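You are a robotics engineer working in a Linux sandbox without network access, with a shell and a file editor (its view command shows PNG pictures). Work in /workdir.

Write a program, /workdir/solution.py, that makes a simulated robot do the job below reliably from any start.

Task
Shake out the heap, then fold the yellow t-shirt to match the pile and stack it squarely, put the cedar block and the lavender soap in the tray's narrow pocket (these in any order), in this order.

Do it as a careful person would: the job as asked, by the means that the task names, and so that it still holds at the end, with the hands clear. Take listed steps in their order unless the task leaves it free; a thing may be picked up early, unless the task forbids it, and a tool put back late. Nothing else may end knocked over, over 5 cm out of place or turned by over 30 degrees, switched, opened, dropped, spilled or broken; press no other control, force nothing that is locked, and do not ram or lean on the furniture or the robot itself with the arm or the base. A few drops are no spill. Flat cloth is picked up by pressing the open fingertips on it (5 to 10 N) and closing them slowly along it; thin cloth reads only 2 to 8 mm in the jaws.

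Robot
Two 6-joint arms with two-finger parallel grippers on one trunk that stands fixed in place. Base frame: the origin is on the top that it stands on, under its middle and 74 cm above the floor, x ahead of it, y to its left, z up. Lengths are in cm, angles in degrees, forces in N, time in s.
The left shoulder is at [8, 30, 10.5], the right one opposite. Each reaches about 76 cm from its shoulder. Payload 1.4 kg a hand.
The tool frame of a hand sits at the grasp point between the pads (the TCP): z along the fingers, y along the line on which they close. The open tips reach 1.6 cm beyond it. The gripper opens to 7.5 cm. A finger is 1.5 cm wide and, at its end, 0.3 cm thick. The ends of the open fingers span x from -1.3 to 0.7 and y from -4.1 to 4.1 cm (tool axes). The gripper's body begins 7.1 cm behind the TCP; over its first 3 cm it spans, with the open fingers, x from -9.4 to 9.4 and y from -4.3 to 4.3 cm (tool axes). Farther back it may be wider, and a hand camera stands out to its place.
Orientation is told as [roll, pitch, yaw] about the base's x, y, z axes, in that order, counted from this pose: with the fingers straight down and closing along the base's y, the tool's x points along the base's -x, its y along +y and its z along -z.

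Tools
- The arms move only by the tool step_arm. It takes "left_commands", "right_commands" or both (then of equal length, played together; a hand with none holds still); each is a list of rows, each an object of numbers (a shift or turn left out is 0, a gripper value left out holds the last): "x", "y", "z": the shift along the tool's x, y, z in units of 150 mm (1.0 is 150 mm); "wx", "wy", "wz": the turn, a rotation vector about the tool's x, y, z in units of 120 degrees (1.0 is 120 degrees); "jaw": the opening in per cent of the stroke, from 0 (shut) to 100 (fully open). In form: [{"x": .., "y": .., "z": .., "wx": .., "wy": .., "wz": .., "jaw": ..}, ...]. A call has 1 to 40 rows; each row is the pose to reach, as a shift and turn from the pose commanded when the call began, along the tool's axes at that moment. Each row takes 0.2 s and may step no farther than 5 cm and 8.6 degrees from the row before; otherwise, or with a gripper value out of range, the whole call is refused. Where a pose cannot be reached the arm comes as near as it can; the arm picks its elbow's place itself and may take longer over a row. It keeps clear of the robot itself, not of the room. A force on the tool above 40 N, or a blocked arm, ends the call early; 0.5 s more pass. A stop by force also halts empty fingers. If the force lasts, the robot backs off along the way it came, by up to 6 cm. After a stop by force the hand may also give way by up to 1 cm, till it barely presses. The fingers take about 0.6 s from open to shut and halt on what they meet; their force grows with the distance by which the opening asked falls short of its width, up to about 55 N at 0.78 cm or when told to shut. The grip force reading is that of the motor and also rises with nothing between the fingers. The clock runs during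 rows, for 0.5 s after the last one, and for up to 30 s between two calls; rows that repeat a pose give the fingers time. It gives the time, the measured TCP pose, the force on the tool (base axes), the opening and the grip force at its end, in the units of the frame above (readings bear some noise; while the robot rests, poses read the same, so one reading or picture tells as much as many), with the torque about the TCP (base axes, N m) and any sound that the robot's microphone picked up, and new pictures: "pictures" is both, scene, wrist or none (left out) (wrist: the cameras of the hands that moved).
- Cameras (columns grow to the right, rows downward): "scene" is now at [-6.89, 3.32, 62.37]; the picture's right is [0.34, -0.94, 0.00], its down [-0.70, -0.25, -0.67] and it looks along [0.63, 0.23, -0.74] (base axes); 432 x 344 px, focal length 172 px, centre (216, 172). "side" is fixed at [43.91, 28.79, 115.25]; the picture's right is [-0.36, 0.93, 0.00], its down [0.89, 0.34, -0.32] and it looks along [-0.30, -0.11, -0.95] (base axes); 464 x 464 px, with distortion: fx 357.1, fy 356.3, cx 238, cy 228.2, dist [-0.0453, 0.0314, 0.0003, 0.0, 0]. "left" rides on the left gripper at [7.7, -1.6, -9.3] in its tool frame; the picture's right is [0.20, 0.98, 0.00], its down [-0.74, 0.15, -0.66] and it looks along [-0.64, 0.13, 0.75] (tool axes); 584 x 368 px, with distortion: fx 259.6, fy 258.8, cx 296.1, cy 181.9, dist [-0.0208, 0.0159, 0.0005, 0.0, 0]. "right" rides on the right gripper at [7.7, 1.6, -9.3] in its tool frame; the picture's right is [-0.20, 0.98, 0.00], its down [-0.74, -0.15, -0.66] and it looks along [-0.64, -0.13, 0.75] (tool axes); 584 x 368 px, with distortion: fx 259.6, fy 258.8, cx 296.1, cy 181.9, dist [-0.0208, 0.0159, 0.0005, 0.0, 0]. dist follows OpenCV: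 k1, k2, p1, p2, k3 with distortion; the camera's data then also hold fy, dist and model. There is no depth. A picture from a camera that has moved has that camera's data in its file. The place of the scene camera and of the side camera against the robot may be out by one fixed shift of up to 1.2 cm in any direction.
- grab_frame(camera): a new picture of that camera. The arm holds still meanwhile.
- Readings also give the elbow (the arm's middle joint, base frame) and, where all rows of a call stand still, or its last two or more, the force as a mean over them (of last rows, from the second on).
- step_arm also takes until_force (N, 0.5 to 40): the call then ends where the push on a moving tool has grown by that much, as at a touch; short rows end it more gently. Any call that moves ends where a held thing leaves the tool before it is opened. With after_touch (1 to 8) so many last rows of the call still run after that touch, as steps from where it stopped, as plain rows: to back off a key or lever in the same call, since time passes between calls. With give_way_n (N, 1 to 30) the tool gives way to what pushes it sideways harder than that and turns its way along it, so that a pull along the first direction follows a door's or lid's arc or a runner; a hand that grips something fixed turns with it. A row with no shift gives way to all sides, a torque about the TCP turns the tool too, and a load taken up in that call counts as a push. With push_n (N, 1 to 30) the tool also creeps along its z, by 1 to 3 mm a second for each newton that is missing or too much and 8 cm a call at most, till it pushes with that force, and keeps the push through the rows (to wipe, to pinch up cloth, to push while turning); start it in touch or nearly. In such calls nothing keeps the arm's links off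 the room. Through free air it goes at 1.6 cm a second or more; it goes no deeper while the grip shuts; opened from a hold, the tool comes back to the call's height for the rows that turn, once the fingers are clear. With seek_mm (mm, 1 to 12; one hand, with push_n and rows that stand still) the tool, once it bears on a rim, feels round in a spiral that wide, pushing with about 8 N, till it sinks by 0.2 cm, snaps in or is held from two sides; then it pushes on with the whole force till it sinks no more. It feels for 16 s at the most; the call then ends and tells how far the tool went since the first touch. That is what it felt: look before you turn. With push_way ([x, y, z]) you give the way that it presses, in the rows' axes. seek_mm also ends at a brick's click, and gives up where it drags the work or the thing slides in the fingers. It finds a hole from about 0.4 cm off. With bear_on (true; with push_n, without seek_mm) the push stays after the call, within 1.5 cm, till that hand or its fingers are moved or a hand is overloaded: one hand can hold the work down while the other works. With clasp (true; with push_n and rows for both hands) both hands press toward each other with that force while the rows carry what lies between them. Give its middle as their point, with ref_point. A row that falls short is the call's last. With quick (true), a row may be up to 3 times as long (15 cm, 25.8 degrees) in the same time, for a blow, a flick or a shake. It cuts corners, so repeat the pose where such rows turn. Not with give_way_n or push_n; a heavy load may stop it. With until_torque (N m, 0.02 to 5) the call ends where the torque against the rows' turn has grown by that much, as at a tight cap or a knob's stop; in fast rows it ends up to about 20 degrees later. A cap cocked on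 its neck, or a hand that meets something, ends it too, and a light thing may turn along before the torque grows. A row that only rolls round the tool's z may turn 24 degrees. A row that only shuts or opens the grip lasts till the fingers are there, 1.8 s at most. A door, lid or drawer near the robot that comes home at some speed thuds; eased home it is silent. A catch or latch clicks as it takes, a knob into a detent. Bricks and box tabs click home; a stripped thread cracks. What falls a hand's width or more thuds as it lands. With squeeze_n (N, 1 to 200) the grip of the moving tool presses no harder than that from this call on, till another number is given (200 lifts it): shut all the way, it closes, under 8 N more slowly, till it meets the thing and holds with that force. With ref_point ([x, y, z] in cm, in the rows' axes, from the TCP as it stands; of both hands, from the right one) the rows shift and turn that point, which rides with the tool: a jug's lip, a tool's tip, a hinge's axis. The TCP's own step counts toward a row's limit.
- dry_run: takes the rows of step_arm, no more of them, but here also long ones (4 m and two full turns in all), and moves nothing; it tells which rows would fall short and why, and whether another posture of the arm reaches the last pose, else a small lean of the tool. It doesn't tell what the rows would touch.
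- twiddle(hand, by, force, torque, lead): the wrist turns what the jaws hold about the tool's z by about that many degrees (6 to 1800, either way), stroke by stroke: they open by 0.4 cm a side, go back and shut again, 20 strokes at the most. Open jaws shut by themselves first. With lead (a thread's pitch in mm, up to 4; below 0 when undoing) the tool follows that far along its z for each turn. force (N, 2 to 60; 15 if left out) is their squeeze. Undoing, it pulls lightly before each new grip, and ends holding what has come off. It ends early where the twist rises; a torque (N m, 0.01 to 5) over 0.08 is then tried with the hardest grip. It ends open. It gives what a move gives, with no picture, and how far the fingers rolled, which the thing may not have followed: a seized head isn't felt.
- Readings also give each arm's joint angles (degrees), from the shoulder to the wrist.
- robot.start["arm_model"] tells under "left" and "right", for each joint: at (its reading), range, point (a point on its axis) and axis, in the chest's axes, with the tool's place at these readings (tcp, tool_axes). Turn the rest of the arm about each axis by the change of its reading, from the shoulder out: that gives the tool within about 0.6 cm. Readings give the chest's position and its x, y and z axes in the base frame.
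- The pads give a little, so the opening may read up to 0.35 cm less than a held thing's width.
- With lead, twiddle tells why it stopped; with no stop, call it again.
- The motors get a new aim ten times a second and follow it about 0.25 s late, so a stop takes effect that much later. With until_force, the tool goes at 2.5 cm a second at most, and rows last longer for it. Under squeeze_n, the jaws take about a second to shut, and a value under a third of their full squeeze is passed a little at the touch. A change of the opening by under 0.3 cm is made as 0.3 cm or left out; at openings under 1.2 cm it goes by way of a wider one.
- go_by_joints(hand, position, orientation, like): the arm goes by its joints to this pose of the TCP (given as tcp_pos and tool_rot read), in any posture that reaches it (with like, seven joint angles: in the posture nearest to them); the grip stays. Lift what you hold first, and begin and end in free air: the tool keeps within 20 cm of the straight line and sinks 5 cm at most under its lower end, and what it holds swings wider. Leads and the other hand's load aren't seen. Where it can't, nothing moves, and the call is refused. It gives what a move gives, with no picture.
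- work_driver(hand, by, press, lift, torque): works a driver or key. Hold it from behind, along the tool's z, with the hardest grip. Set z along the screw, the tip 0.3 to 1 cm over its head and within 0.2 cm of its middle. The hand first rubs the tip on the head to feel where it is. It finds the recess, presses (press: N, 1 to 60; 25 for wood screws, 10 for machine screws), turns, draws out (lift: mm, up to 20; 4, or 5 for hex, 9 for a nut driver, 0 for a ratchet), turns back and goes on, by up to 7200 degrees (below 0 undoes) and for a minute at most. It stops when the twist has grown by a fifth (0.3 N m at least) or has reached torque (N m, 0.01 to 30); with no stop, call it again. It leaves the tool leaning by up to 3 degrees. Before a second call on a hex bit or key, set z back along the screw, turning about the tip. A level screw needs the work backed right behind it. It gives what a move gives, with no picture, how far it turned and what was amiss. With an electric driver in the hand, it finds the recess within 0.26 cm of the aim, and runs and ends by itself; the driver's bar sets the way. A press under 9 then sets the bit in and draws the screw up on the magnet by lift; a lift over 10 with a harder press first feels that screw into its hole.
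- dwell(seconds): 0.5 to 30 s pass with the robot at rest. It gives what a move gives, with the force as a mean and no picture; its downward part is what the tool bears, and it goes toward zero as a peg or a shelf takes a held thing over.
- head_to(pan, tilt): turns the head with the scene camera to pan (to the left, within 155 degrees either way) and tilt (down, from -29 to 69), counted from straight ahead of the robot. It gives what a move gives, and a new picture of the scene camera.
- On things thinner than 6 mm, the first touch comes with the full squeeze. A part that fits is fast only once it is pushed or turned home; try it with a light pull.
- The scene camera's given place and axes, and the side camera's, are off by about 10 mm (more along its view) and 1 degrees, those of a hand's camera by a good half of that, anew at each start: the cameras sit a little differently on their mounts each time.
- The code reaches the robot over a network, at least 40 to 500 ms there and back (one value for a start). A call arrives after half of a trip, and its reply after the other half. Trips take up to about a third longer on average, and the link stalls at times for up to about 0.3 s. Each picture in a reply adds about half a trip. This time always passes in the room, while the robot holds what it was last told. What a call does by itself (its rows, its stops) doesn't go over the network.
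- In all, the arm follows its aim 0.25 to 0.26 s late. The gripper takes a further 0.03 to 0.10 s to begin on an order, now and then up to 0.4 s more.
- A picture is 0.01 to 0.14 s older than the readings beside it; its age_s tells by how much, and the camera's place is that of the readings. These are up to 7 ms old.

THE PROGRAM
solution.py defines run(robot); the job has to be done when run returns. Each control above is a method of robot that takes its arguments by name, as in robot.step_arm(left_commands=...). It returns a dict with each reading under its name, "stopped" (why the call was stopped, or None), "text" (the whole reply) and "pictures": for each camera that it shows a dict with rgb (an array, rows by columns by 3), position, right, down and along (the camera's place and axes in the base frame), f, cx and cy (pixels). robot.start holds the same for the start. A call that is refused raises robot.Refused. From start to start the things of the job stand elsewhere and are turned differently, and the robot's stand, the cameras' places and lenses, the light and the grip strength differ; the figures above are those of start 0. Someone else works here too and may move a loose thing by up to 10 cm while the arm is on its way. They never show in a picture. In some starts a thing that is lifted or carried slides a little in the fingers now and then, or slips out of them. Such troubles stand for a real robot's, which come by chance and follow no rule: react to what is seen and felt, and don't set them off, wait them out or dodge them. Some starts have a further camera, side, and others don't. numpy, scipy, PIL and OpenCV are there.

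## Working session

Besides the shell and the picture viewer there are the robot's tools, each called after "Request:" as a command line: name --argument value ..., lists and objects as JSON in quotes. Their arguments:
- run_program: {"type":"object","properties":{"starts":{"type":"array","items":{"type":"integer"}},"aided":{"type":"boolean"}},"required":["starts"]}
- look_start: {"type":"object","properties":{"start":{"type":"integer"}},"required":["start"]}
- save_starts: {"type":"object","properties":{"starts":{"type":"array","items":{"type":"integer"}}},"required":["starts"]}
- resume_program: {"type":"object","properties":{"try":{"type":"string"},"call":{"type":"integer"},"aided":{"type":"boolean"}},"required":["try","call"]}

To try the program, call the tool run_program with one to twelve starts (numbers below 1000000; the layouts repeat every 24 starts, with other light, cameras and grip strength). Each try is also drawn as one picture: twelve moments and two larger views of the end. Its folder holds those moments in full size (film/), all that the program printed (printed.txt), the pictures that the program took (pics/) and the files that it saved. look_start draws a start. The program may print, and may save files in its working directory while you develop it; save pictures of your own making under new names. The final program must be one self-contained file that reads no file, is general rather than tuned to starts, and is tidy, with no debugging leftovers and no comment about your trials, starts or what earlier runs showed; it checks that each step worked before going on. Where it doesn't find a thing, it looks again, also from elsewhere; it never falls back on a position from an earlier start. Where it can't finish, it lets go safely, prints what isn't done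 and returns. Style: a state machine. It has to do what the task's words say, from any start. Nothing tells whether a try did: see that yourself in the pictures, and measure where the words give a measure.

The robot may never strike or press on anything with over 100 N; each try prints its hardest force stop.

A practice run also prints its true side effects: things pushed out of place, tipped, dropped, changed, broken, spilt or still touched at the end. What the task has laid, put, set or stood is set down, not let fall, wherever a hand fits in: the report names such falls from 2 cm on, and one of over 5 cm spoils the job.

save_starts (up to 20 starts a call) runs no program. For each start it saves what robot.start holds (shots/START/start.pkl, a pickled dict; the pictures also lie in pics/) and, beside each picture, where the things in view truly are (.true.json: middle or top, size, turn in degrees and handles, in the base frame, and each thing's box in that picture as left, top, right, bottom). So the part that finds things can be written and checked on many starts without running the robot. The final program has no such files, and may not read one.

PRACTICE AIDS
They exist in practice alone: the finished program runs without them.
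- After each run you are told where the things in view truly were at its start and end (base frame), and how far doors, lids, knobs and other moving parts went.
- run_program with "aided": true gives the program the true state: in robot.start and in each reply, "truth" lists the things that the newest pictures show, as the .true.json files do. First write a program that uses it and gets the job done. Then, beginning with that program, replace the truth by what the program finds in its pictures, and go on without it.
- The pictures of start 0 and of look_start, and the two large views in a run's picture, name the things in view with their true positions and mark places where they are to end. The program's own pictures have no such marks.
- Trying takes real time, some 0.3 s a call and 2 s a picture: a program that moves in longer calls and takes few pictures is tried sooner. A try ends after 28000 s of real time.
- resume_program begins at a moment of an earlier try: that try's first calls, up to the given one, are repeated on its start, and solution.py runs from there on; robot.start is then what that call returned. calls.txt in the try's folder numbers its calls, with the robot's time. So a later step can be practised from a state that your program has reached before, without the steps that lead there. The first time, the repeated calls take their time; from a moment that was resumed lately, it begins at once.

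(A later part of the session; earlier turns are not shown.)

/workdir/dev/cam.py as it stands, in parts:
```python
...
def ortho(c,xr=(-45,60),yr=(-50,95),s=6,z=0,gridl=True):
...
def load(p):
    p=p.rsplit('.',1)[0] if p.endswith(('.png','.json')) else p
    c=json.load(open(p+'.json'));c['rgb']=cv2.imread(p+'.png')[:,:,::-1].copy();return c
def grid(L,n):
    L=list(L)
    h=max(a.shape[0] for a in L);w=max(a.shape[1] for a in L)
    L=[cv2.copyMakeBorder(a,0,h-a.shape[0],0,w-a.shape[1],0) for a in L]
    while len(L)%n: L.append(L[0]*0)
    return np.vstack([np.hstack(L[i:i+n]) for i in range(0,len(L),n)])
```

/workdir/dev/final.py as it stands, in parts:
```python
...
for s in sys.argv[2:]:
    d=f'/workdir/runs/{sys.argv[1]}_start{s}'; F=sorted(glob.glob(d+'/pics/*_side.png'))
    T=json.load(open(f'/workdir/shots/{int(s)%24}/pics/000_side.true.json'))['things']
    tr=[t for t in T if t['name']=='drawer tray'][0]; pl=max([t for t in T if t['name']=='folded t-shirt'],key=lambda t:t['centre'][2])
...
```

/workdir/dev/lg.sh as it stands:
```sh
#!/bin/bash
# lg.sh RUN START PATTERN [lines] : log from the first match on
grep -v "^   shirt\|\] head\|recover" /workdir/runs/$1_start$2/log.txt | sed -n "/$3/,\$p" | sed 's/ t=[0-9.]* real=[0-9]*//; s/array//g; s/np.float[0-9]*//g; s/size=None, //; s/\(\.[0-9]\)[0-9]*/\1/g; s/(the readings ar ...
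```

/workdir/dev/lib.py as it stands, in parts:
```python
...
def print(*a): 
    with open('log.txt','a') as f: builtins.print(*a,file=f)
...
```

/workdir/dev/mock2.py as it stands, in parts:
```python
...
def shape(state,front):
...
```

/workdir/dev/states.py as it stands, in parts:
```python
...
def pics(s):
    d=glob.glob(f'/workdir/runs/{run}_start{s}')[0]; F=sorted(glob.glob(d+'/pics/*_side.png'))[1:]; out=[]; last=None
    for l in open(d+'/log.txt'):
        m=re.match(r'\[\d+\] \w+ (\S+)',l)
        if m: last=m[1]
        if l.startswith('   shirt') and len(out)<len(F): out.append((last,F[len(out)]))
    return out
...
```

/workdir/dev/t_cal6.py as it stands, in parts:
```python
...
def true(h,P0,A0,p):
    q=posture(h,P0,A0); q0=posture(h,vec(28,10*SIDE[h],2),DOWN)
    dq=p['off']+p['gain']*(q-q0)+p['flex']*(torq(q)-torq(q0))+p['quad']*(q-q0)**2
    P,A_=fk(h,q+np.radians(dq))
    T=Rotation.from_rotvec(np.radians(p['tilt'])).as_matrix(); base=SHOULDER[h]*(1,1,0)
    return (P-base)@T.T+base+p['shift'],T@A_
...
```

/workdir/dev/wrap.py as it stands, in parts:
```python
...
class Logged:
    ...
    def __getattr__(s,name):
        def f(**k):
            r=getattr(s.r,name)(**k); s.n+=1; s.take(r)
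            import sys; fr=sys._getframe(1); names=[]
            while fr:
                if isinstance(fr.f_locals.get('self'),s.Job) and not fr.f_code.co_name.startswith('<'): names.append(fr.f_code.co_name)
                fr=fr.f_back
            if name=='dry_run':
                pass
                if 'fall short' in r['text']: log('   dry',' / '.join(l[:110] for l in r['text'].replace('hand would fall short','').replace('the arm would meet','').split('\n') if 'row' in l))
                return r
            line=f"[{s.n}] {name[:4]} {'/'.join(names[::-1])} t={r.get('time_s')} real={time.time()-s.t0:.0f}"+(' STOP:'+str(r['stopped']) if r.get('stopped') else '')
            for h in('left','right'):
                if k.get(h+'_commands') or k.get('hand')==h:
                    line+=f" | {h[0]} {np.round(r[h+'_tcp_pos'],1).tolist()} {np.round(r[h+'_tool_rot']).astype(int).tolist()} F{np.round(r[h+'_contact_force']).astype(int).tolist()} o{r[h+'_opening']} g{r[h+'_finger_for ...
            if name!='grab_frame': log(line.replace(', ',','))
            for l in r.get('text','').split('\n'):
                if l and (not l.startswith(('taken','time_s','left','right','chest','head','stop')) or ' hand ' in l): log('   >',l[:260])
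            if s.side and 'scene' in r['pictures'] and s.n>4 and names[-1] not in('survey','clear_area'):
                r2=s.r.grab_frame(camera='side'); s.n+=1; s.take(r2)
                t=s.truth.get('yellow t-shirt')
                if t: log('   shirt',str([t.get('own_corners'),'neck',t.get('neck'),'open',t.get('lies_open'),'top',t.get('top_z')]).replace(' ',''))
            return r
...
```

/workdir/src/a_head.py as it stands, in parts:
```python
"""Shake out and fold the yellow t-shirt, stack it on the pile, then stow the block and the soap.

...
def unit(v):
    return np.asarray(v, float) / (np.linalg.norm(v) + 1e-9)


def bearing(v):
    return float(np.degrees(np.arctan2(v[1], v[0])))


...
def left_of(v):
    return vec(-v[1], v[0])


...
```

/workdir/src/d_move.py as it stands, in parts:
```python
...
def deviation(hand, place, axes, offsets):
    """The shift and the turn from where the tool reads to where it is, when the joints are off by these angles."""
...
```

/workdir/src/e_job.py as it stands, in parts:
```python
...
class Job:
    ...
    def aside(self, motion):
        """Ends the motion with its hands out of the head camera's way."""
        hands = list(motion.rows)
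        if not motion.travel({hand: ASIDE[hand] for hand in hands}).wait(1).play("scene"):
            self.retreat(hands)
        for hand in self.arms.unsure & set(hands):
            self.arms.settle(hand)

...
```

View /workdir/out/a.png

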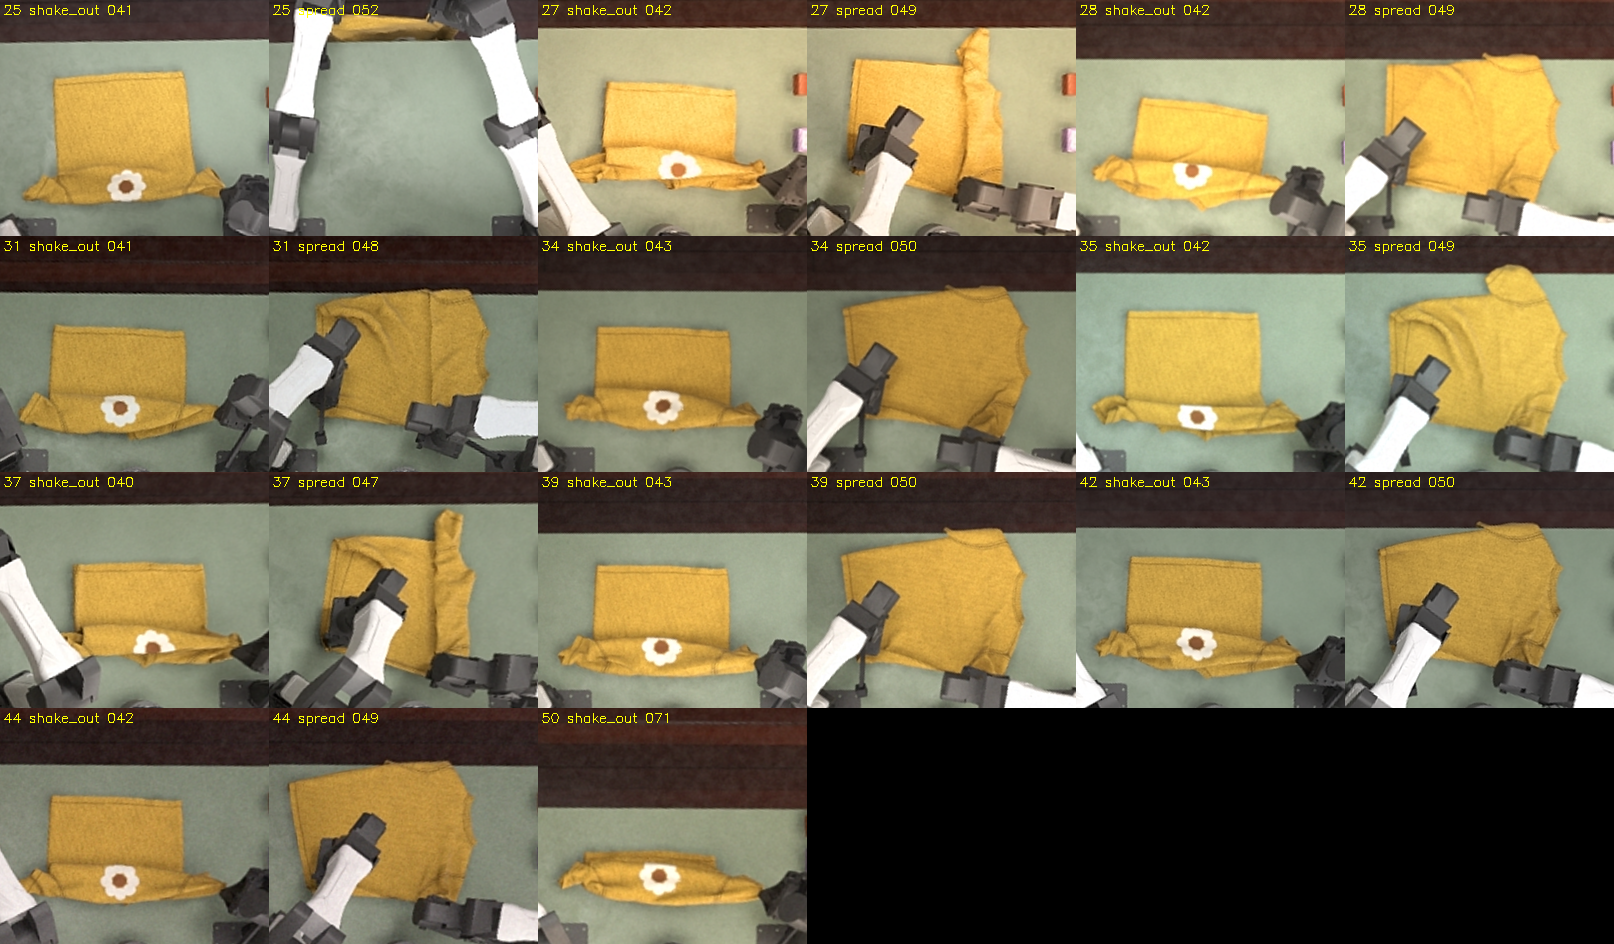

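```bash
cd /workdir/dev; cat cam.py | head -40; for s in 27 37 28 39; do W=260 ./lg.sh 038 $s shake_out 9; done
```

```text
import numpy as np, cv2, json, pickle
def project(c,P):
    P=np.asarray(P,float)-np.asarray(c['position'])
    x=P@np.asarray(c['right']);y=P@np.asarray(c['down']);z=P@np.asarray(c['along'])
    z=np.where(z<1e-3,np.nan,z)
    x=x/z;y=y/z
    if 'dist' in c:
        k1,k2,p1,p2,k3=c['dist'];r2=x*x+y*y;g=1+k1*r2+k2*r2*r2+k3*r2**3
        x,y=x*g+2*p1*x*y+p2*(r2+2*x*x),y*g+p1*(r2+2*y*y)+2*p2*x*y
    return np.stack([c['f']*x+c['cx'],c.get('fy',c['f'])*y+c['cy']],-1)
def ortho(c,xr=(-45,60),yr=(-50,95),s=6,z=0,gridl=True):
    xs=np.arange(xr[1],xr[0],-1/s);ys=np.arange(yr[1],yr[0],-1/s)
    X,Y=np.meshgrid(xs,ys,indexing='ij')
    uv=np.nan_to_num(project(c,np.stack([X,Y,X*0+z],-1)),nan=-10).astype(np.float32)
    im=cv2.remap(np.ascontiguousarray(c['rgb'][:,:,::-1]),uv[...,0],uv[...,1],cv2.INTER_CUBIC)
    if gridl:
        for x in range(-100,100,10):
            for y in range(-100,100,10):
                p=(int((yr[1]-y)*s),int((xr[1]-x)*s)); cv2.drawMarker(im,p,(255,255,0),0,5)
        for x in range(-100,100,10): cv2.putText(im,str(x),(0,int((xr[1]-x)*s)),0,.4,(255,255,0))
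        for y in range(-100,100,10): cv2.putText(im,str(y),(int((yr[1]-y)*s),10),0,.4,(255,255,0))
    return im
def load(p):
    p=p.rsplit('.',1)[0] if p.endswith(('.png','.json')) else p
    c=json.load(open(p+'.json'));c['rgb']=cv2.imread(p+'.png')[:,:,::-1].copy();return c
def grid(L,n):
    L=list(L)
    h=max(a.shape[0] for a in L);w=max(a.shape[1] for a in L)
    L=[cv2.copyMakeBorder(a,0,h-a.shape[0],0,w-a.shape[1],0) for a in L]
    while len(L)%n: L.append(L[0]*0)
    return np.vstack([np.hstack(L[i:i+n]) for i in range(0,len(L),n)])
[30] step shake_out/pinch | l [32.8,20.0,1.7] [-1,-1,12] F[-1,1,8] o0.2 g53 | r [43.7,2.7,2.2] [0,-11,60] F[-1,0,3] o0.2 g53
[31] step shake_out/carry | l [54.3,26.5,34.2] [31,-45,-46] F[2,-1,0] o0.2 g53 | r [53.5,-16.2,36.9] [-21,-57,42] F[-4,-1,-4] o0.2 g53
[32] step shake_out/carry | l [18.4,25.1,10.8] [-1,0,26] F[1,1,2] o0.2 g53 | r [15.4,-16.4,11.6] [18,-28,-15] F[0,2,1] o0.2 g53
[33] step shake_out/aside | l [24.1,41.1,14.8] [0,0,-4] F[-1,-1,-1] o4.0 g0
corner [ 36.6 -16.1] -40.1 [ 35.3 -15.0 0.7 -85.1 20.
 0. ]
[36] step spread/pinch | l [36.3,-14.7,1.9] [0,-21,-89] F[-4,4,1] o0.2 g53
[37] step spread/carry | l [56.4,17.9,27.8] [-2,-46,-14] F[2,-3,2] o0.2 g53 | r [55.4,-10.2,37.6] [-54,-37,90] F[2,3,1] o0.2 g53
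[38] step spread/carry | l [20.0,18.4,2.7] [-4,-5,-14] F[1,0,8] o0.2 g53 | r [9.8,-9.0,2.6] [0,-5,71] F[3,5,3] o0.2 g53
[30] step shake_out/pinch | l [23.2,6.0,2.2] [-3,1,39] F[-2,2,7] o0.2 g58 | r [38.3,-6.1,2.2] [0,-1,74] F[0,1,5] o0.2 g58
[31] step shake_out/carry | l [53.4,26.4,36.5] [30,-49,-42] F[4,-1,3] o0.2 g58 | r [53.0,-16.2,36.6] [-23,-55,45] F[-2,0,-4] o0.2 g58
[32] step shake_out/carry | l [18.7,24.5,11.1] [-1,0,33] F[2,0,2] o0.2 g58 | r [14.8,-16.1,11.4] [19,-27,-12] F[1,0,2] o0.2 g58
[33] step shake_out/aside | l [24.1,42.6,14.8] [0,0,4] F[-1,0,-1] o4.0 g0
corner [ 36.6 -15.4] -40.0 [ 35.3 -14.3 0.7 -85.0 20.
 0. ]
[36] step spread/pinch | l [34.7,-15.0,2.8] [0,-21,-82] F[-3,4,1] o0.2 g58
[37] step spread/carry | l [55.2,18.1,29.7] [-6,-47,-7] F[-3,-1,-4] o0.2 g58 | r [55.3,-10.4,37.2] [-54,-35,90] F[3,2,3] o0.2 g58
[38] step spread/carry | l [17.8,17.7,2.8] [-2,0,-7] F[0,-2,1] o0.2 g59 | r [9.0,-9.2,2.9] [0,-4,73] F[2,4,4] o0.2 g58
[30] step shake_out/pinch | l [16.8,7.3,2.0] [-2,1,41] F[-2,2,11] o0.2 g55 | r [33.1,-4.2,2.1] [0,-1,77] F[2,1,7] o0.2 g55
[31] step shake_out/carry | l [48.8,26.8,35.4] [23,-42,-38] F[-2,0,-4] o0.2 g55 | r [48.5,-16.3,36.3] [-12,-51,34] F[-2,0,-4] o0.2 g55
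[32] step shake_out/carry | l [18.7,24.7,11.2] [-1,0,33] F[0,0,3] o0.2 g55 | r [15.1,-16.3,11.5] [18,-28,-17] F[-2,2,2] o0.2 g55
[33] step shake_out/aside | l [24.1,41.7,14.7] [0,0,3] F[-2,-1,-2] o4.0 g0
corner [ 33.2 -14.9] -48.1 [ 32.1 -13.7 0.7 -93.1 20.
 0. ]
[36] step spread/pinch | l [32.2,-13.4,2.3] [0,-21,-91] F[0,0,4] o0.2 g56
[37] step spread/carry | l [50.8,18.9,27.6] [-4,-36,-8] F[0,0,-2] o0.2 g55 | r [49.9,-11.1,36.9] [-45,-37,83] F[5,3,4] o0.2 g55
[38] step spread/carry | l [18.0,18.8,2.8] [-1,0,-8] F[2,-1,2] o0.2 g55 | r [8.8,-10.4,2.6] [0,-1,67] F[2,2,3] o0.2 g55
[30] step shake_out/pinch | l [17.7,13.9,2.0] [-4,1,23] F[2,1,11] o0.2 g59 | r [29.9,-1.6,2.0] [0,-1,64] F[-1,2,7] o0.4 g7
[31] step shake_out/pinch | r [29.8,-1.8,2.4] [1,0,64] F[-2,-1,-1] o0.4 g6
[32] step shake_out/carry | l [48.6,26.8,36.5] [25,-45,-38] F[-2,0,-3] o0.2 g59 | r [48.9,-16.8,35.4] [-17,-48,40] F[-2,0,-2] o0.4 g6
[33] step shake_out/carry | l [18.6,24.6,11.1] [-1,0,31] F[0,0,2] o0.2 g59 | r [15.4,-17.7,10.6] [18,-28,-12] F[0,0,3] o0.2 g59
[34] step shake_out/aside | l [23.6,42.6,14.8] [0,0,2] F[-1,-1,-2] o4.0 g0
corner [ 37.8 -11.5] -41.3 [ 36.5 -10.4 0.7 -86.3 20.
 0. ]
[37] step spread/pinch | l [36.0,-11.5,2.6] [-1,-20,-84] F[4,-2,6] o0.2 g59
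[38] step spread/carry | l [50.5,18.5,28.8] [-5,-39,-7] F[0,0,-1] o0.2 g59 | r [51.2,-11.4,35.8] [-46,-32,86] F[1,0,0] o0.2 g60
```

```bash
cd /workdir/dev; cat > t_grip.py <<'EOF'
import sys,glob,re,json
from cam import *
run=sys.argv[1]; L=[]
for s in sys.argv[2:]:
    d=f'/workdir/runs/{run}_start{s}'
    c=load(sorted(glob.glob(d+'/pics/*_side.png'))[0])
    T=json.load(open(f'/workdir/shots/{int(s)%24}/pics/000_side.true.json'))['things']; t=[t for t in T if t['name']=='yellow t-shirt'][0]
    line=[l for l in open(d+'/log.txt') if 'step shake_out/pinch' in l][0]
    g=[(eval(a),eval(b)) for a,b in re.findall(r'\| [lr] (\[.*?\]) (\[.*?\])',line)]
    oc=np.array(t['own_corners'])[:,:2]
    mid=(np.array(g[0][0][:2])+g[1][0][:2])/2; S=9
    a=ortho(c,xr=(mid[0]-17,mid[0]+17),yr=(mid[1]-17,mid[1]+17),s=S,gridl=False,z=1.5)
    px=lambda p:(int((mid[1]+17-p[1])*S),int((mid[0]+17-p[0])*S))
    for p,r in g:
        u=np.array([-np.sin(np.radians(r[2])),np.cos(np.radians(r[2]))])
        cv2.line(a,px(p[:2]+1.9*u),px(p[:2]-1.9*u),(255,0,0),2)
    for i,p in enumerate(oc): cv2.putText(a,str(i),px(p),0,.4,(0,0,255),1); cv2.circle(a,px(p),2,(0,0,255),-1)
    cv2.putText(a,s,(3,14),0,.5,(0,255,255),1); L.append(a)
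    u=(oc[2]-oc[3]); u/=np.linalg.norm(u); v=np.array([-u[1],u[0]])
    print(s,'dir',np.degrees(np.arctan2(u[1],u[0])).round(),[[ (np.round([(np.array(p[:2])-o)@u,(np.array(p[:2])-o)@v],1).tolist()) for o in oc[2:] if np.linalg.norm(np.array(p[:2])-o)<12] for p,r in g],[round(r[2]-np.degrees(np.arctan2(u[1],u[0]))) for p,r in g])
cv2.imwrite('/workdir/out/a.png',grid(L,5))
EOF
python3 t_grip.py 038 25 27 28 31 34 35 37 39 42 44; python3 -c "
import json;T=json.load(open('/workdir/shots/3/pics/000_side.true.json'))['things'];print([t for t in T if t['name']=='yellow t-shirt'])"
```

```text
25 dir 107.0 [[[-0.3, -1.1]], [[-2.0, -0.0]]] [-104, -69]
27 dir 125.0 [[[-0.3, -1.3]], [[-0.3, -0.3]]] [-113, -65]
28 dir 145.0 [[[-0.9, -0.3]], [[-0.4, -0.1]]] [-104, -68]
31 dir 111.0 [[[0.3, -1.3]], [[-0.4, -0.2]]] [-103, -63]
34 dir 135.0 [[[-1.8, 0.8]], [[-0.6, -0.1]]] [-101, -65]
35 dir 133.0 [[[-0.1, -1.0]], [[-1.5, -0.3]]] [-102, -65]
37 dir 140.0 [[[-1.4, 0.7]], [[-0.2, 0.1]]] [-101, -66]
39 dir 128.0 [[[-2.2, 0.2]], [[-1.4, 0.2]]] [-105, -64]
42 dir 141.0 [[[-1.1, 0.4]], [[-0.6, -0.5]]] [-109, -63]
44 dir 117.0 [[[-1.5, 0.6]], [[0.2, 0.8]]] [-105, -70]
[{'name': 'yellow t-shirt', 'centre': [37.3, 10.1, 3.2], 'corners': [[47.7, 5.7, 0.4], [31.7, 21.5, 0.8], [27.1, 13.7, 0.2], [45.1, 0.7, 0.3]], 'top_z': 11.1, 'own_corners': [[45.1, 11.1, 0.1], [38.0, 9.7, 0.1], [31.6, 19.5, 0.1], [43.3, 2.8, 0.1]], 'lies_open': 0.2, 'neck': [28.7, 11.7, 0.5], 'box': [276, 210, 346, 270]}]
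```

View /workdir/out/a.png

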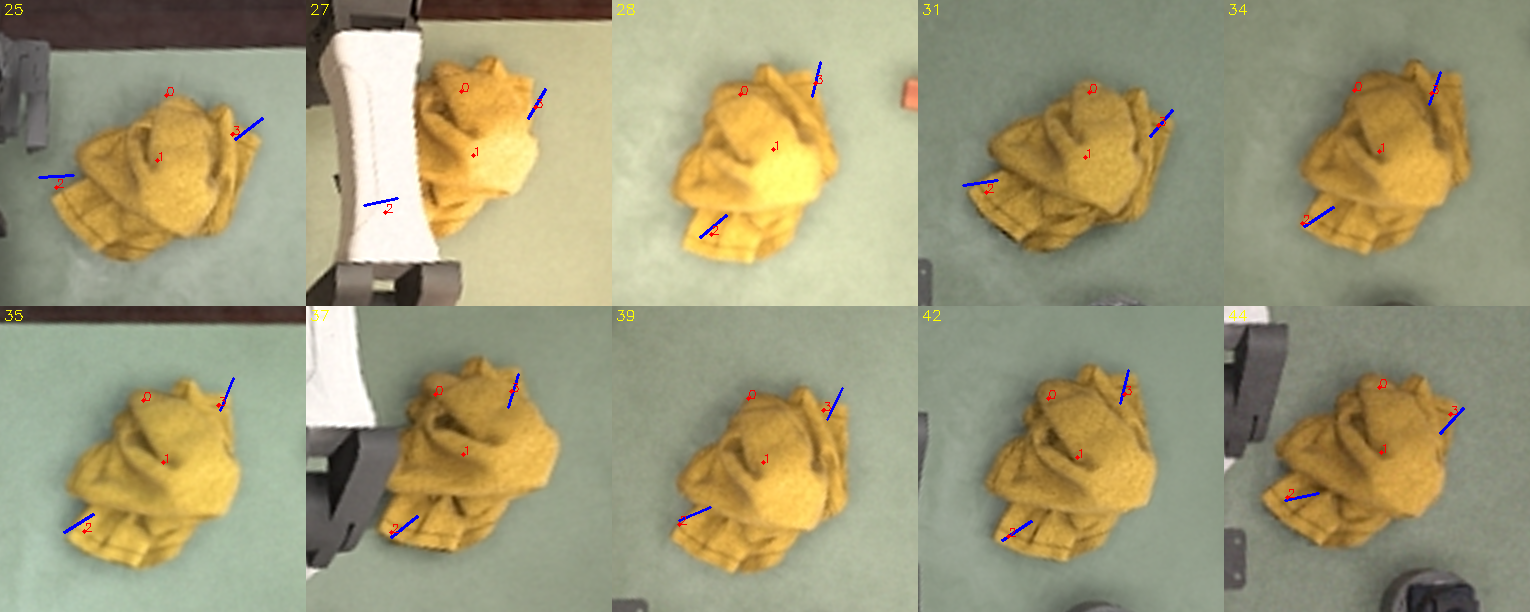

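```bash
cd /workdir/dev; for r in 038 035; do for d in ../runs/${r}_start*; do s=${d##*start}; echo "$r $s: $(grep -A12 'step shake_out/aside' $d/log.txt | grep -m1 '^   shirt' | cut -c9-150)  ||  $(grep -A3 'step spread/carry' $d/log.txt | grep -m1 '^   shirt' | cut -c9-150)" | sed "s/'//g"; done; done; S=3.6 N=8 X=4,60 Y=-28,28 python3 states.py 035 shake_out,spread $(ls -d ../runs/035_start* | sed 's/.*start//')
```

```text
038 25:  [[[44.4,-10.9,0.4],[42.9,20.1,1.1],[15.5,27.2,0.1],[16.7,-16.6,8.5]],neck,[21.5,3.5,0.2],open,0.7,top,10.3]  ||   [[[58.1,18.6,15.8],[54.3,27.4,-11.1],[52.2,-2.1,-27.9],[56.6,-11.0,17.7]],neck,[56.8,-13.1,-7.4],open,0.15,top,19.6]
038 27:  [[[36.8,-16.7,0.3],[38.8,13.7,1.3],[17.3,22.4,1.1],[15.7,-17.2,9.0]],neck,[16.0,3.5,0.2],open,0.54,top,10.6]  ||   [[[20.2,17.8,0.3],[43.8,19.0,0.2],[50.3,-11.3,0.6],[10.6,-10.1,0.5]],neck,[31.6,-16.0,0.2],open,0.75,top,3.3]
038 28:  [[[33.3,-15.5,0.5],[37.5,14.8,1.3],[19.7,24.9,1.2],[15.9,-17.0,8.5]],neck,[14.5,5.7,0.2],open,0.53,top,10.5]  ||   [[[19.6,18.7,0.7],[44.5,20.3,0.2],[48.7,-10.5,-7.2],[10.2,-11.5,0.5]],neck,[31.0,-19.9,0.2],open,0.87,top,3.1]
038 31:  [[[37.7,-12.2,0.2],[38.7,19.0,1.0],[17.5,26.4,1.1],[16.7,-16.4,8.9]],neck,[16.7,4.6,0.2],open,0.6,top,10.7]  ||   [[[19.8,19.5,0.3],[42.7,20.1,1.1],[48.0,-10.6,-8.4],[10.2,-11.2,0.6]],neck,[32.1,-19.7,0.2],open,0.86,top,3.5]
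038 34:  [[[37.4,-11.8,0.3],[38.2,19.6,1.0],[18.0,25.8,1.8],[17.0,-15.7,8.6]],neck,[16.3,6.1,0.2],open,0.56,top,11.0]  ||   [[[20.2,18.9,0.8],[42.5,25.1,1.3],[48.1,-7.4,-8.6],[10.3,-10.6,0.1]],neck,[32.8,-18.2,0.2],open,0.88,top,3.8]
038 35:  [[[42.2,-11.4,0.3],[42.6,19.9,1.0],[19.9,27.2,0.1],[16.3,-16.7,8.3]],neck,[13.9,6.1,0.2],open,0.68,top,10.5]  ||   [[[18.6,20.4,0.4],[41.0,20.5,1.3],[53.9,-9.3,-2.7],[10.1,-11.5,1.1]],neck,[32.1,-20.0,0.2],open,0.91,top,3.5]
038 37:  [[[37.2,-15.8,0.3],[37.3,14.3,1.2],[17.5,21.6,0.6],[16.5,-16.2,9.4]],neck,[15.2,2.9,0.2],open,0.54,top,10.9]  ||   [[[19.9,18.9,0.8],[42.5,16.4,1.3],[48.9,-10.6,0.7],[9.7,-9.2,0.2]],neck,[30.7,-13.5,0.2],open,0.72,top,3.9]
038 39:  [[[38.2,-12.3,0.2],[39.1,18.8,1.0],[16.9,26.4,0.4],[16.8,-16.3,8.6]],neck,[16.5,4.6,0.2],open,0.61,top,10.4]  ||   [[[19.8,18.7,0.2],[41.3,24.7,1.2],[48.0,-8.4,-7.2],[10.0,-10.5,0.1]],neck,[31.3,-18.1,0.2],open,0.85,top,3.7]
038 42:  [[[38.6,-11.7,0.3],[39.9,19.6,1.0],[17.8,26.8,0.8],[16.7,-16.2,8.1]],neck,[14.7,6.1,0.2],open,0.62,top,9.9]  ||   [[[19.6,18.7,0.3],[41.4,24.6,1.3],[48.6,-8.0,-7.9],[10.3,-11.2,0.4]],neck,[32.0,-18.2,0.2],open,0.87,top,3.6]
038 44:  [[[38.4,-12.2,0.7],[39.3,19.0,1.0],[17.7,26.5,0.1],[17.4,-16.8,8.4]],neck,[16.1,5.7,0.2],open,0.59,top,10.9]  ||   [[[19.7,18.9,0.9],[42.2,26.7,0.8],[48.3,-5.2,-9.0],[10.8,-10.7,0.2]],neck,[33.8,-17.2,0.2],open,0.88,top,3.7]
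038 50:  [[[25.5,-10.0,0.3],[26.2,21.1,1.0],[19.1,26.2,0.9],[16.9,-17.3,9.3]],neck,[18.8,4.8,1.4],open,0.31,top,10.7]  ||  
038 67:   ||  
035 26:  [[[38.8,-10.5,-3.8],[39.3,19.2,-3.6],[18.7,25.8,0.3],[18.3,-16.8,10.2]],neck,[18.3,5.6,0.2],open,0.55,top,12.4]  ||   [[[20.0,23.6,0.5],[37.5,19.9,-8.9],[37.8,-2.5,-19.3],[11.0,-8.6,0.8]],neck,[34.5,-13.8,0.2],open,0.64,top,3.5]
035 29:  [[[40.6,-13.0,0.2],[42.5,18.0,1.3],[18.1,26.2,0.5],[16.2,-17.4,9.0]],neck,[16.1,5.2,0.2],open,0.67,top,10.6]  ||   [[[18.5,19.0,0.7],[41.7,24.5,1.3],[48.1,-8.0,-7.3],[10.0,-11.0,0.6]],neck,[31.3,-18.3,0.2],open,0.87,top,3.4]
035 30:  [[[42.4,-13.3,0.4],[43.9,17.8,-1.7],[16.3,26.9,1.0],[16.9,-16.3,8.7]],neck,[19.8,3.9,0.2],open,0.7,top,10.4]  ||   [[[18.5,18.9,0.4],[44.0,21.8,-2.4],[43.7,-10.6,-13.3],[10.3,-10.9,0.4]],neck,[32.1,-20.1,0.2],open,0.82,top,2.9]
035 32:  [[[42.8,-10.9,0.2],[42.1,20.4,1.2],[19.0,26.4,0.7],[17.1,-16.3,9.6]],neck,[13.5,5.7,0.2],open,0.67,top,10.7]  ||   [[[21.2,19.1,0.6],[41.8,24.7,1.3],[53.9,-7.9,-1.7],[9.6,-10.2,0.1]],neck,[31.3,-18.2,0.2],open,0.9,top,3.9]
035 33:  [[[43.4,-11.8,0.3],[43.3,19.8,1.0],[17.2,26.1,0.7],[16.1,-17.1,8.4]],neck,[17.2,5.6,0.2],open,0.69,top,10.4]  ||   [[[19.2,18.4,0.2],[41.5,25.1,0.8],[54.0,-7.3,-1.8],[10.1,-11.4,0.5]],neck,[31.6,-18.4,0.2],open,0.9,top,3.0]
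035 36:  [[[38.0,-14.2,0.6],[42.3,16.7,1.1],[18.3,26.1,1.0],[16.5,-17.7,9.4]],neck,[18.8,4.0,0.4],open,0.62,top,11.1]  ||   [[[19.5,19.3,0.4],[43.8,20.1,1.2],[53.8,-10.4,-1.8],[10.1,-10.7,1.1]],neck,[32.2,-17.2,0.2],open,0.86,top,3.5]
035 38:  [[[37.0,-16.6,0.3],[38.6,14.0,1.3],[17.1,22.3,1.1],[15.4,-16.7,9.2]],neck,[16.0,3.8,0.2],open,0.54,top,10.8]  ||   [[[19.6,18.4,0.2],[43.2,19.3,1.3],[54.3,-11.1,-1.9],[9.8,-11.4,0.4]],neck,[31.0,-20.6,0.2],open,0.9,top,4.1]
035 40:  [[[41.1,-11.9,1.0],[41.6,19.5,1.0],[16.2,26.7,0.2],[17.4,-16.3,9.4]],neck,[17.0,4.5,0.2],open,0.68,top,10.2]  ||   [[[19.2,18.5,0.6],[43.6,22.8,1.3],[48.0,-10.4,-7.6],[9.7,-10.3,0.1]],neck,[31.0,-19.7,0.2],open,0.88,top,4.0]
035 41:  [[[42.8,-12.5,0.2],[43.6,18.8,1.2],[16.9,26.4,1.2],[16.4,-17.1,9.3]],neck,[16.0,3.9,0.2],open,0.72,top,11.4]  ||   [[[20.1,18.8,0.4],[38.3,22.3,0.2],[26.5,-11.8,0.3],[10.3,-11.1,0.9]],neck,[32.1,-17.5,0.3],open,0.67,top,3.7]
035 43:  [[[39.1,-12.0,-2.2],[39.1,17.8,-3.6],[19.5,25.7,2.2],[16.8,-17.0,8.8]],neck,[17.2,4.4,0.2],open,0.6,top,10.8]  ||   [[[19.9,20.1,2.1],[38.1,18.3,-7.1],[38.8,-5.3,-17.1],[10.3,-10.4,0.8]],neck,[31.8,-15.6,0.2],open,0.66,top,3.4]
035 45:  [[[40.2,-12.1,0.2],[41.3,19.2,1.1],[20.2,27.0,0.6],[16.5,-16.9,8.8]],neck,[12.9,6.2,0.2],open,0.65,top,10.6]  ||   [[[19.1,18.5,0.7],[41.4,25.4,1.0],[48.0,-6.6,-7.5],[10.3,-11.0,0.3]],neck,[32.4,-17.4,0.2],open,0.87,top,3.1]
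035 48:  [[[43.1,-11.5,0.4],[42.8,19.7,1.1],[18.1,27.3,0.1],[16.5,-16.6,8.4]],neck,[11.8,5.3,0.2],open,0.72,top,10.5]  ||   [[[20.0,18.4,0.7],[42.6,22.9,0.4],[53.8,-10.7,-1.1],[10.4,-11.3,0.5]],neck,[30.4,-19.8,0.2],open,0.89,top,3.2]
```

View /workdir/out/a.png

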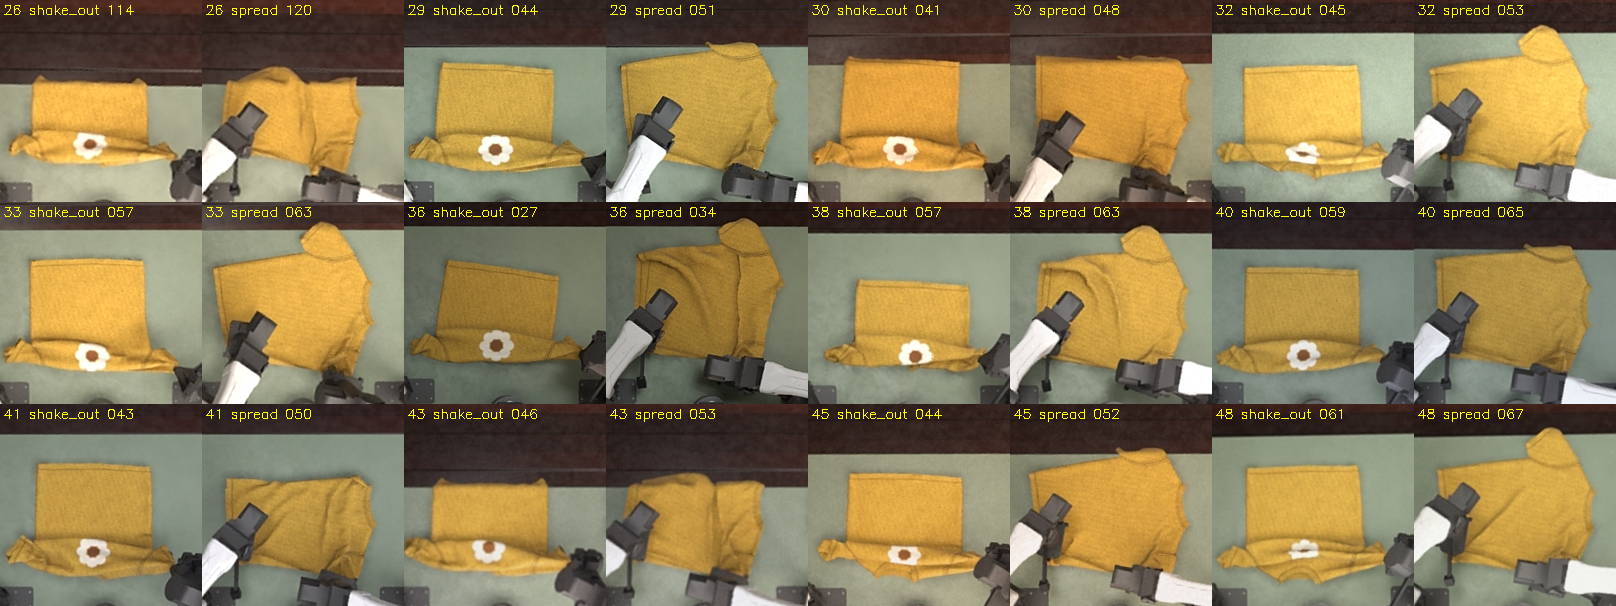

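```bash
cd /workdir/dev; cat > t_grip2.py <<'EOF'
import sys,glob,re,json
import numpy as np
G={}
for f in sorted(glob.glob('/workdir/src/[a-d]_*.py')): exec(compile(open(f).read(),f,'exec'),G)
globals().update(G)
for run in sys.argv[1:]:
  for d in sorted(glob.glob(f'/workdir/runs/{run}_start*')):
    s=int(d.split('start')[-1]); txt=open(d+'/log.txt').read()
    E={h:np.array(re.search(r'errors %s \d+ \[(.*?)\]'%h,txt,re.S)[1].split(),float) for h in HANDS}
    T=json.load(open(f'/workdir/shots/{s%24}/pics/000_side.true.json'))['things']; t=[t for t in T if t['name']=='yellow t-shirt'][0]
    ls=[l for l in txt.split('\n') if 'step shake_out/pinch' in l and '| l' in l and '| r' in l]
    m=re.search(r'step shake_out/aside.*?\n   shirt (\S+)',txt,re.S)
    if not ls or not m: continue
    g=[(eval(a),eval(b)) for a,b in re.findall(r'\| [lr] (\[.*?\]) (\[.*?\])',ls[-1])]
    oc=np.array(t['own_corners'])[:,:2]; u=unit(oc[2]-oc[3]); v=left_of(u); out=[]
    for h,(p,r),o in zip(HANDS,g,oc[2:]):
        ax=Rotation.from_euler('xyz',r,degrees=True).as_matrix()@DOWN
        sh,tu=deviation(h,np.array(p),ax,E[h][:6]); P=np.array(p)+sh+1.6*(tu@ax)[:,2]
        out.append('%s (%+.1f %+.1f z%.1f) yaw %+.0f'%(h[0],(P[:2]-o)@u,(P[:2]-o)@v,P[2],r[2]+Rotation.from_matrix(tu).as_rotvec(degrees=True)[2]-bearing(u)))
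    c=eval(m[1])[0]
    print(run,s,len(ls),*out,re.findall(r' o([\d.]+) g(\d+)',ls[-1]),'hemy %.1f Lsleeve %.1f'%((c[0][1]+c[1][1])/2,c[2][1]))
EOF
python3 t_grip2.py 035 038
```

```text
035 26 3 l (-0.3 +0.6 z-0.1) yaw -124 r (-1.8 +1.7 z-0.4) yaw -64 [('0.25', '55'), ('0.15', '55')] hemy 4.3 Lsleeve 25.8
035 29 1 l (-1.5 -0.7 z-0.3) yaw -105 r (-1.0 -0.2 z-0.3) yaw -64 [('0.24', '57'), ('0.29', '57')] hemy 2.5 Lsleeve 26.2
035 30 1 l (-2.0 -0.2 z-0.4) yaw -106 r (-0.7 +0.1 z-0.2) yaw -65 [('0.26', '56'), ('0.27', '56')] hemy 2.2 Lsleeve 26.9
035 32 1 l (-0.8 -0.3 z-0.6) yaw -107 r (-0.7 +0.4 z-0.5) yaw -67 [('0.29', '42'), ('0.36', '21')] hemy 4.7 Lsleeve 26.4
035 33 1 l (-0.7 -0.9 z-0.5) yaw -105 r (-0.9 -0.2 z-0.3) yaw -65 [('0.24', '53'), ('0.27', '60')] hemy 4.0 Lsleeve 26.1
035 36 1 l (-0.6 -0.5 z-0.5) yaw -107 r (-0.9 +0.3 z-0.5) yaw -65 [('0.3', '56'), ('0.27', '56')] hemy 1.2 Lsleeve 26.1
035 38 1 l (-0.8 -0.8 z-0.6) yaw -105 r (-0.9 -0.1 z-0.4) yaw -66 [('0.29', '44'), ('0.29', '54')] hemy -1.3 Lsleeve 22.3
035 40 1 l (-1.3 -0.1 z-0.5) yaw -108 r (-0.8 +0.3 z-0.4) yaw -67 [('0.31', '24'), ('0.2', '51')] hemy 3.8 Lsleeve 26.7
035 41 1 l (-1.6 -0.2 z-0.4) yaw -106 r (-1.1 +0.0 z-0.6) yaw -65 [('0.22', '60'), ('0.23', '60')] hemy 3.2 Lsleeve 26.4
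035 43 1 l (-1.9 -0.2 z-0.2) yaw -108 r (-1.0 +0.2 z-0.4) yaw -66 [('0.27', '52'), ('0.27', '52')] hemy 2.9 Lsleeve 25.7
035 45 1 l (-1.7 +0.4 z-0.3) yaw -108 r (-0.8 -0.1 z-0.3) yaw -67 [('0.27', '46'), ('0.29', '54')] hemy 3.5 Lsleeve 27.0
035 48 1 l (-0.8 -0.9 z-0.5) yaw -107 r (-0.9 +0.1 z-0.3) yaw -66 [('0.22', '55'), ('0.34', '26')] hemy 4.1 Lsleeve 27.3
038 25 1 l (-0.4 -1.1 z-0.6) yaw -107 r (-1.2 -0.4 z-0.6) yaw -66 [('0.22', '52'), ('0.22', '51')] hemy 4.6 Lsleeve 27.2
038 27 1 l (-0.6 -1.1 z-0.5) yaw -109 r (-0.6 -0.3 z-0.6) yaw -66 [('0.25', '53'), ('0.28', '53')] hemy -1.5 Lsleeve 22.4
038 28 1 l (-1.1 -0.1 z-0.4) yaw -107 r (-1.0 -0.0 z-0.4) yaw -65 [('0.23', '55'), ('0.29', '55')] hemy -0.3 Lsleeve 24.9
038 31 1 l (-0.4 -0.4 z-0.2) yaw -107 r (-0.8 +0.2 z-0.3) yaw -65 [('0.27', '23'), ('0.24', '51')] hemy 3.4 Lsleeve 26.4
038 34 1 l (-1.3 +0.1 z-0.4) yaw -106 r (-1.2 -0.1 z-0.5) yaw -66 [('0.41', '7'), ('0.22', '53')] hemy 3.9 Lsleeve 25.8
038 35 1 l (-0.6 -0.4 z-0.5) yaw -104 r (-1.1 -0.2 z-0.5) yaw -68 [('0.3', '51'), ('0.3', '51')] hemy 4.2 Lsleeve 27.2
038 37 1 l (-1.1 -0.1 z-0.5) yaw -104 r (-0.6 +0.6 z-0.4) yaw -68 [('0.24', '58'), ('0.29', '58')] hemy -0.8 Lsleeve 21.6
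038 39 1 l (-1.6 -0.4 z-0.4) yaw -107 r (-0.8 +0.1 z-0.4) yaw -67 [('0.22', '59'), ('0.43', '7')] hemy 3.2 Lsleeve 26.4
038 42 1 l (-1.3 +0.1 z-0.5) yaw -107 r (-0.6 +0.2 z-0.1) yaw -67 [('0.27', '59'), ('0.35', '25')] hemy 4.0 Lsleeve 26.8
038 44 1 l (-1.2 -0.5 z-0.4) yaw -104 r (-1.2 +0.2 z-0.4) yaw -65 [('0.22', '50'), ('0.22', '50')] hemy 3.4 Lsleeve 26.5
038 50 2 l (-1.7 +0.9 z-0.4) yaw -146 r (-0.6 -0.0 z-0.4) yaw -64 [('0.29', '55'), ('0.28', '55')] hemy 5.6 Lsleeve 26.2
```

```bash
cd /workdir/dev; S=11 N=2 X=9,28 Y=-26,32 python3 states.py 038 shake_out 27 37 28 39 34 35; cp ../out/a.png ../out/b.png; S=13 N=6 X=2,28 Y=-22,-2 python3 states.py 038 spread 27 37 28 39 34 35; python3 -c "
import cv2,numpy as np
from cam import grid
a=cv2.imread('../out/a.png');b=cv2.imread('../out/b.png');w=max(a.shape[1],b.shape[1])
cv2.imwrite('../out/a.png',np.vstack([cv2.copyMakeBorder(x,0,0,0,w-x.shape[1],0) for x in (b,a)]))"
```

```text
(no output)
```

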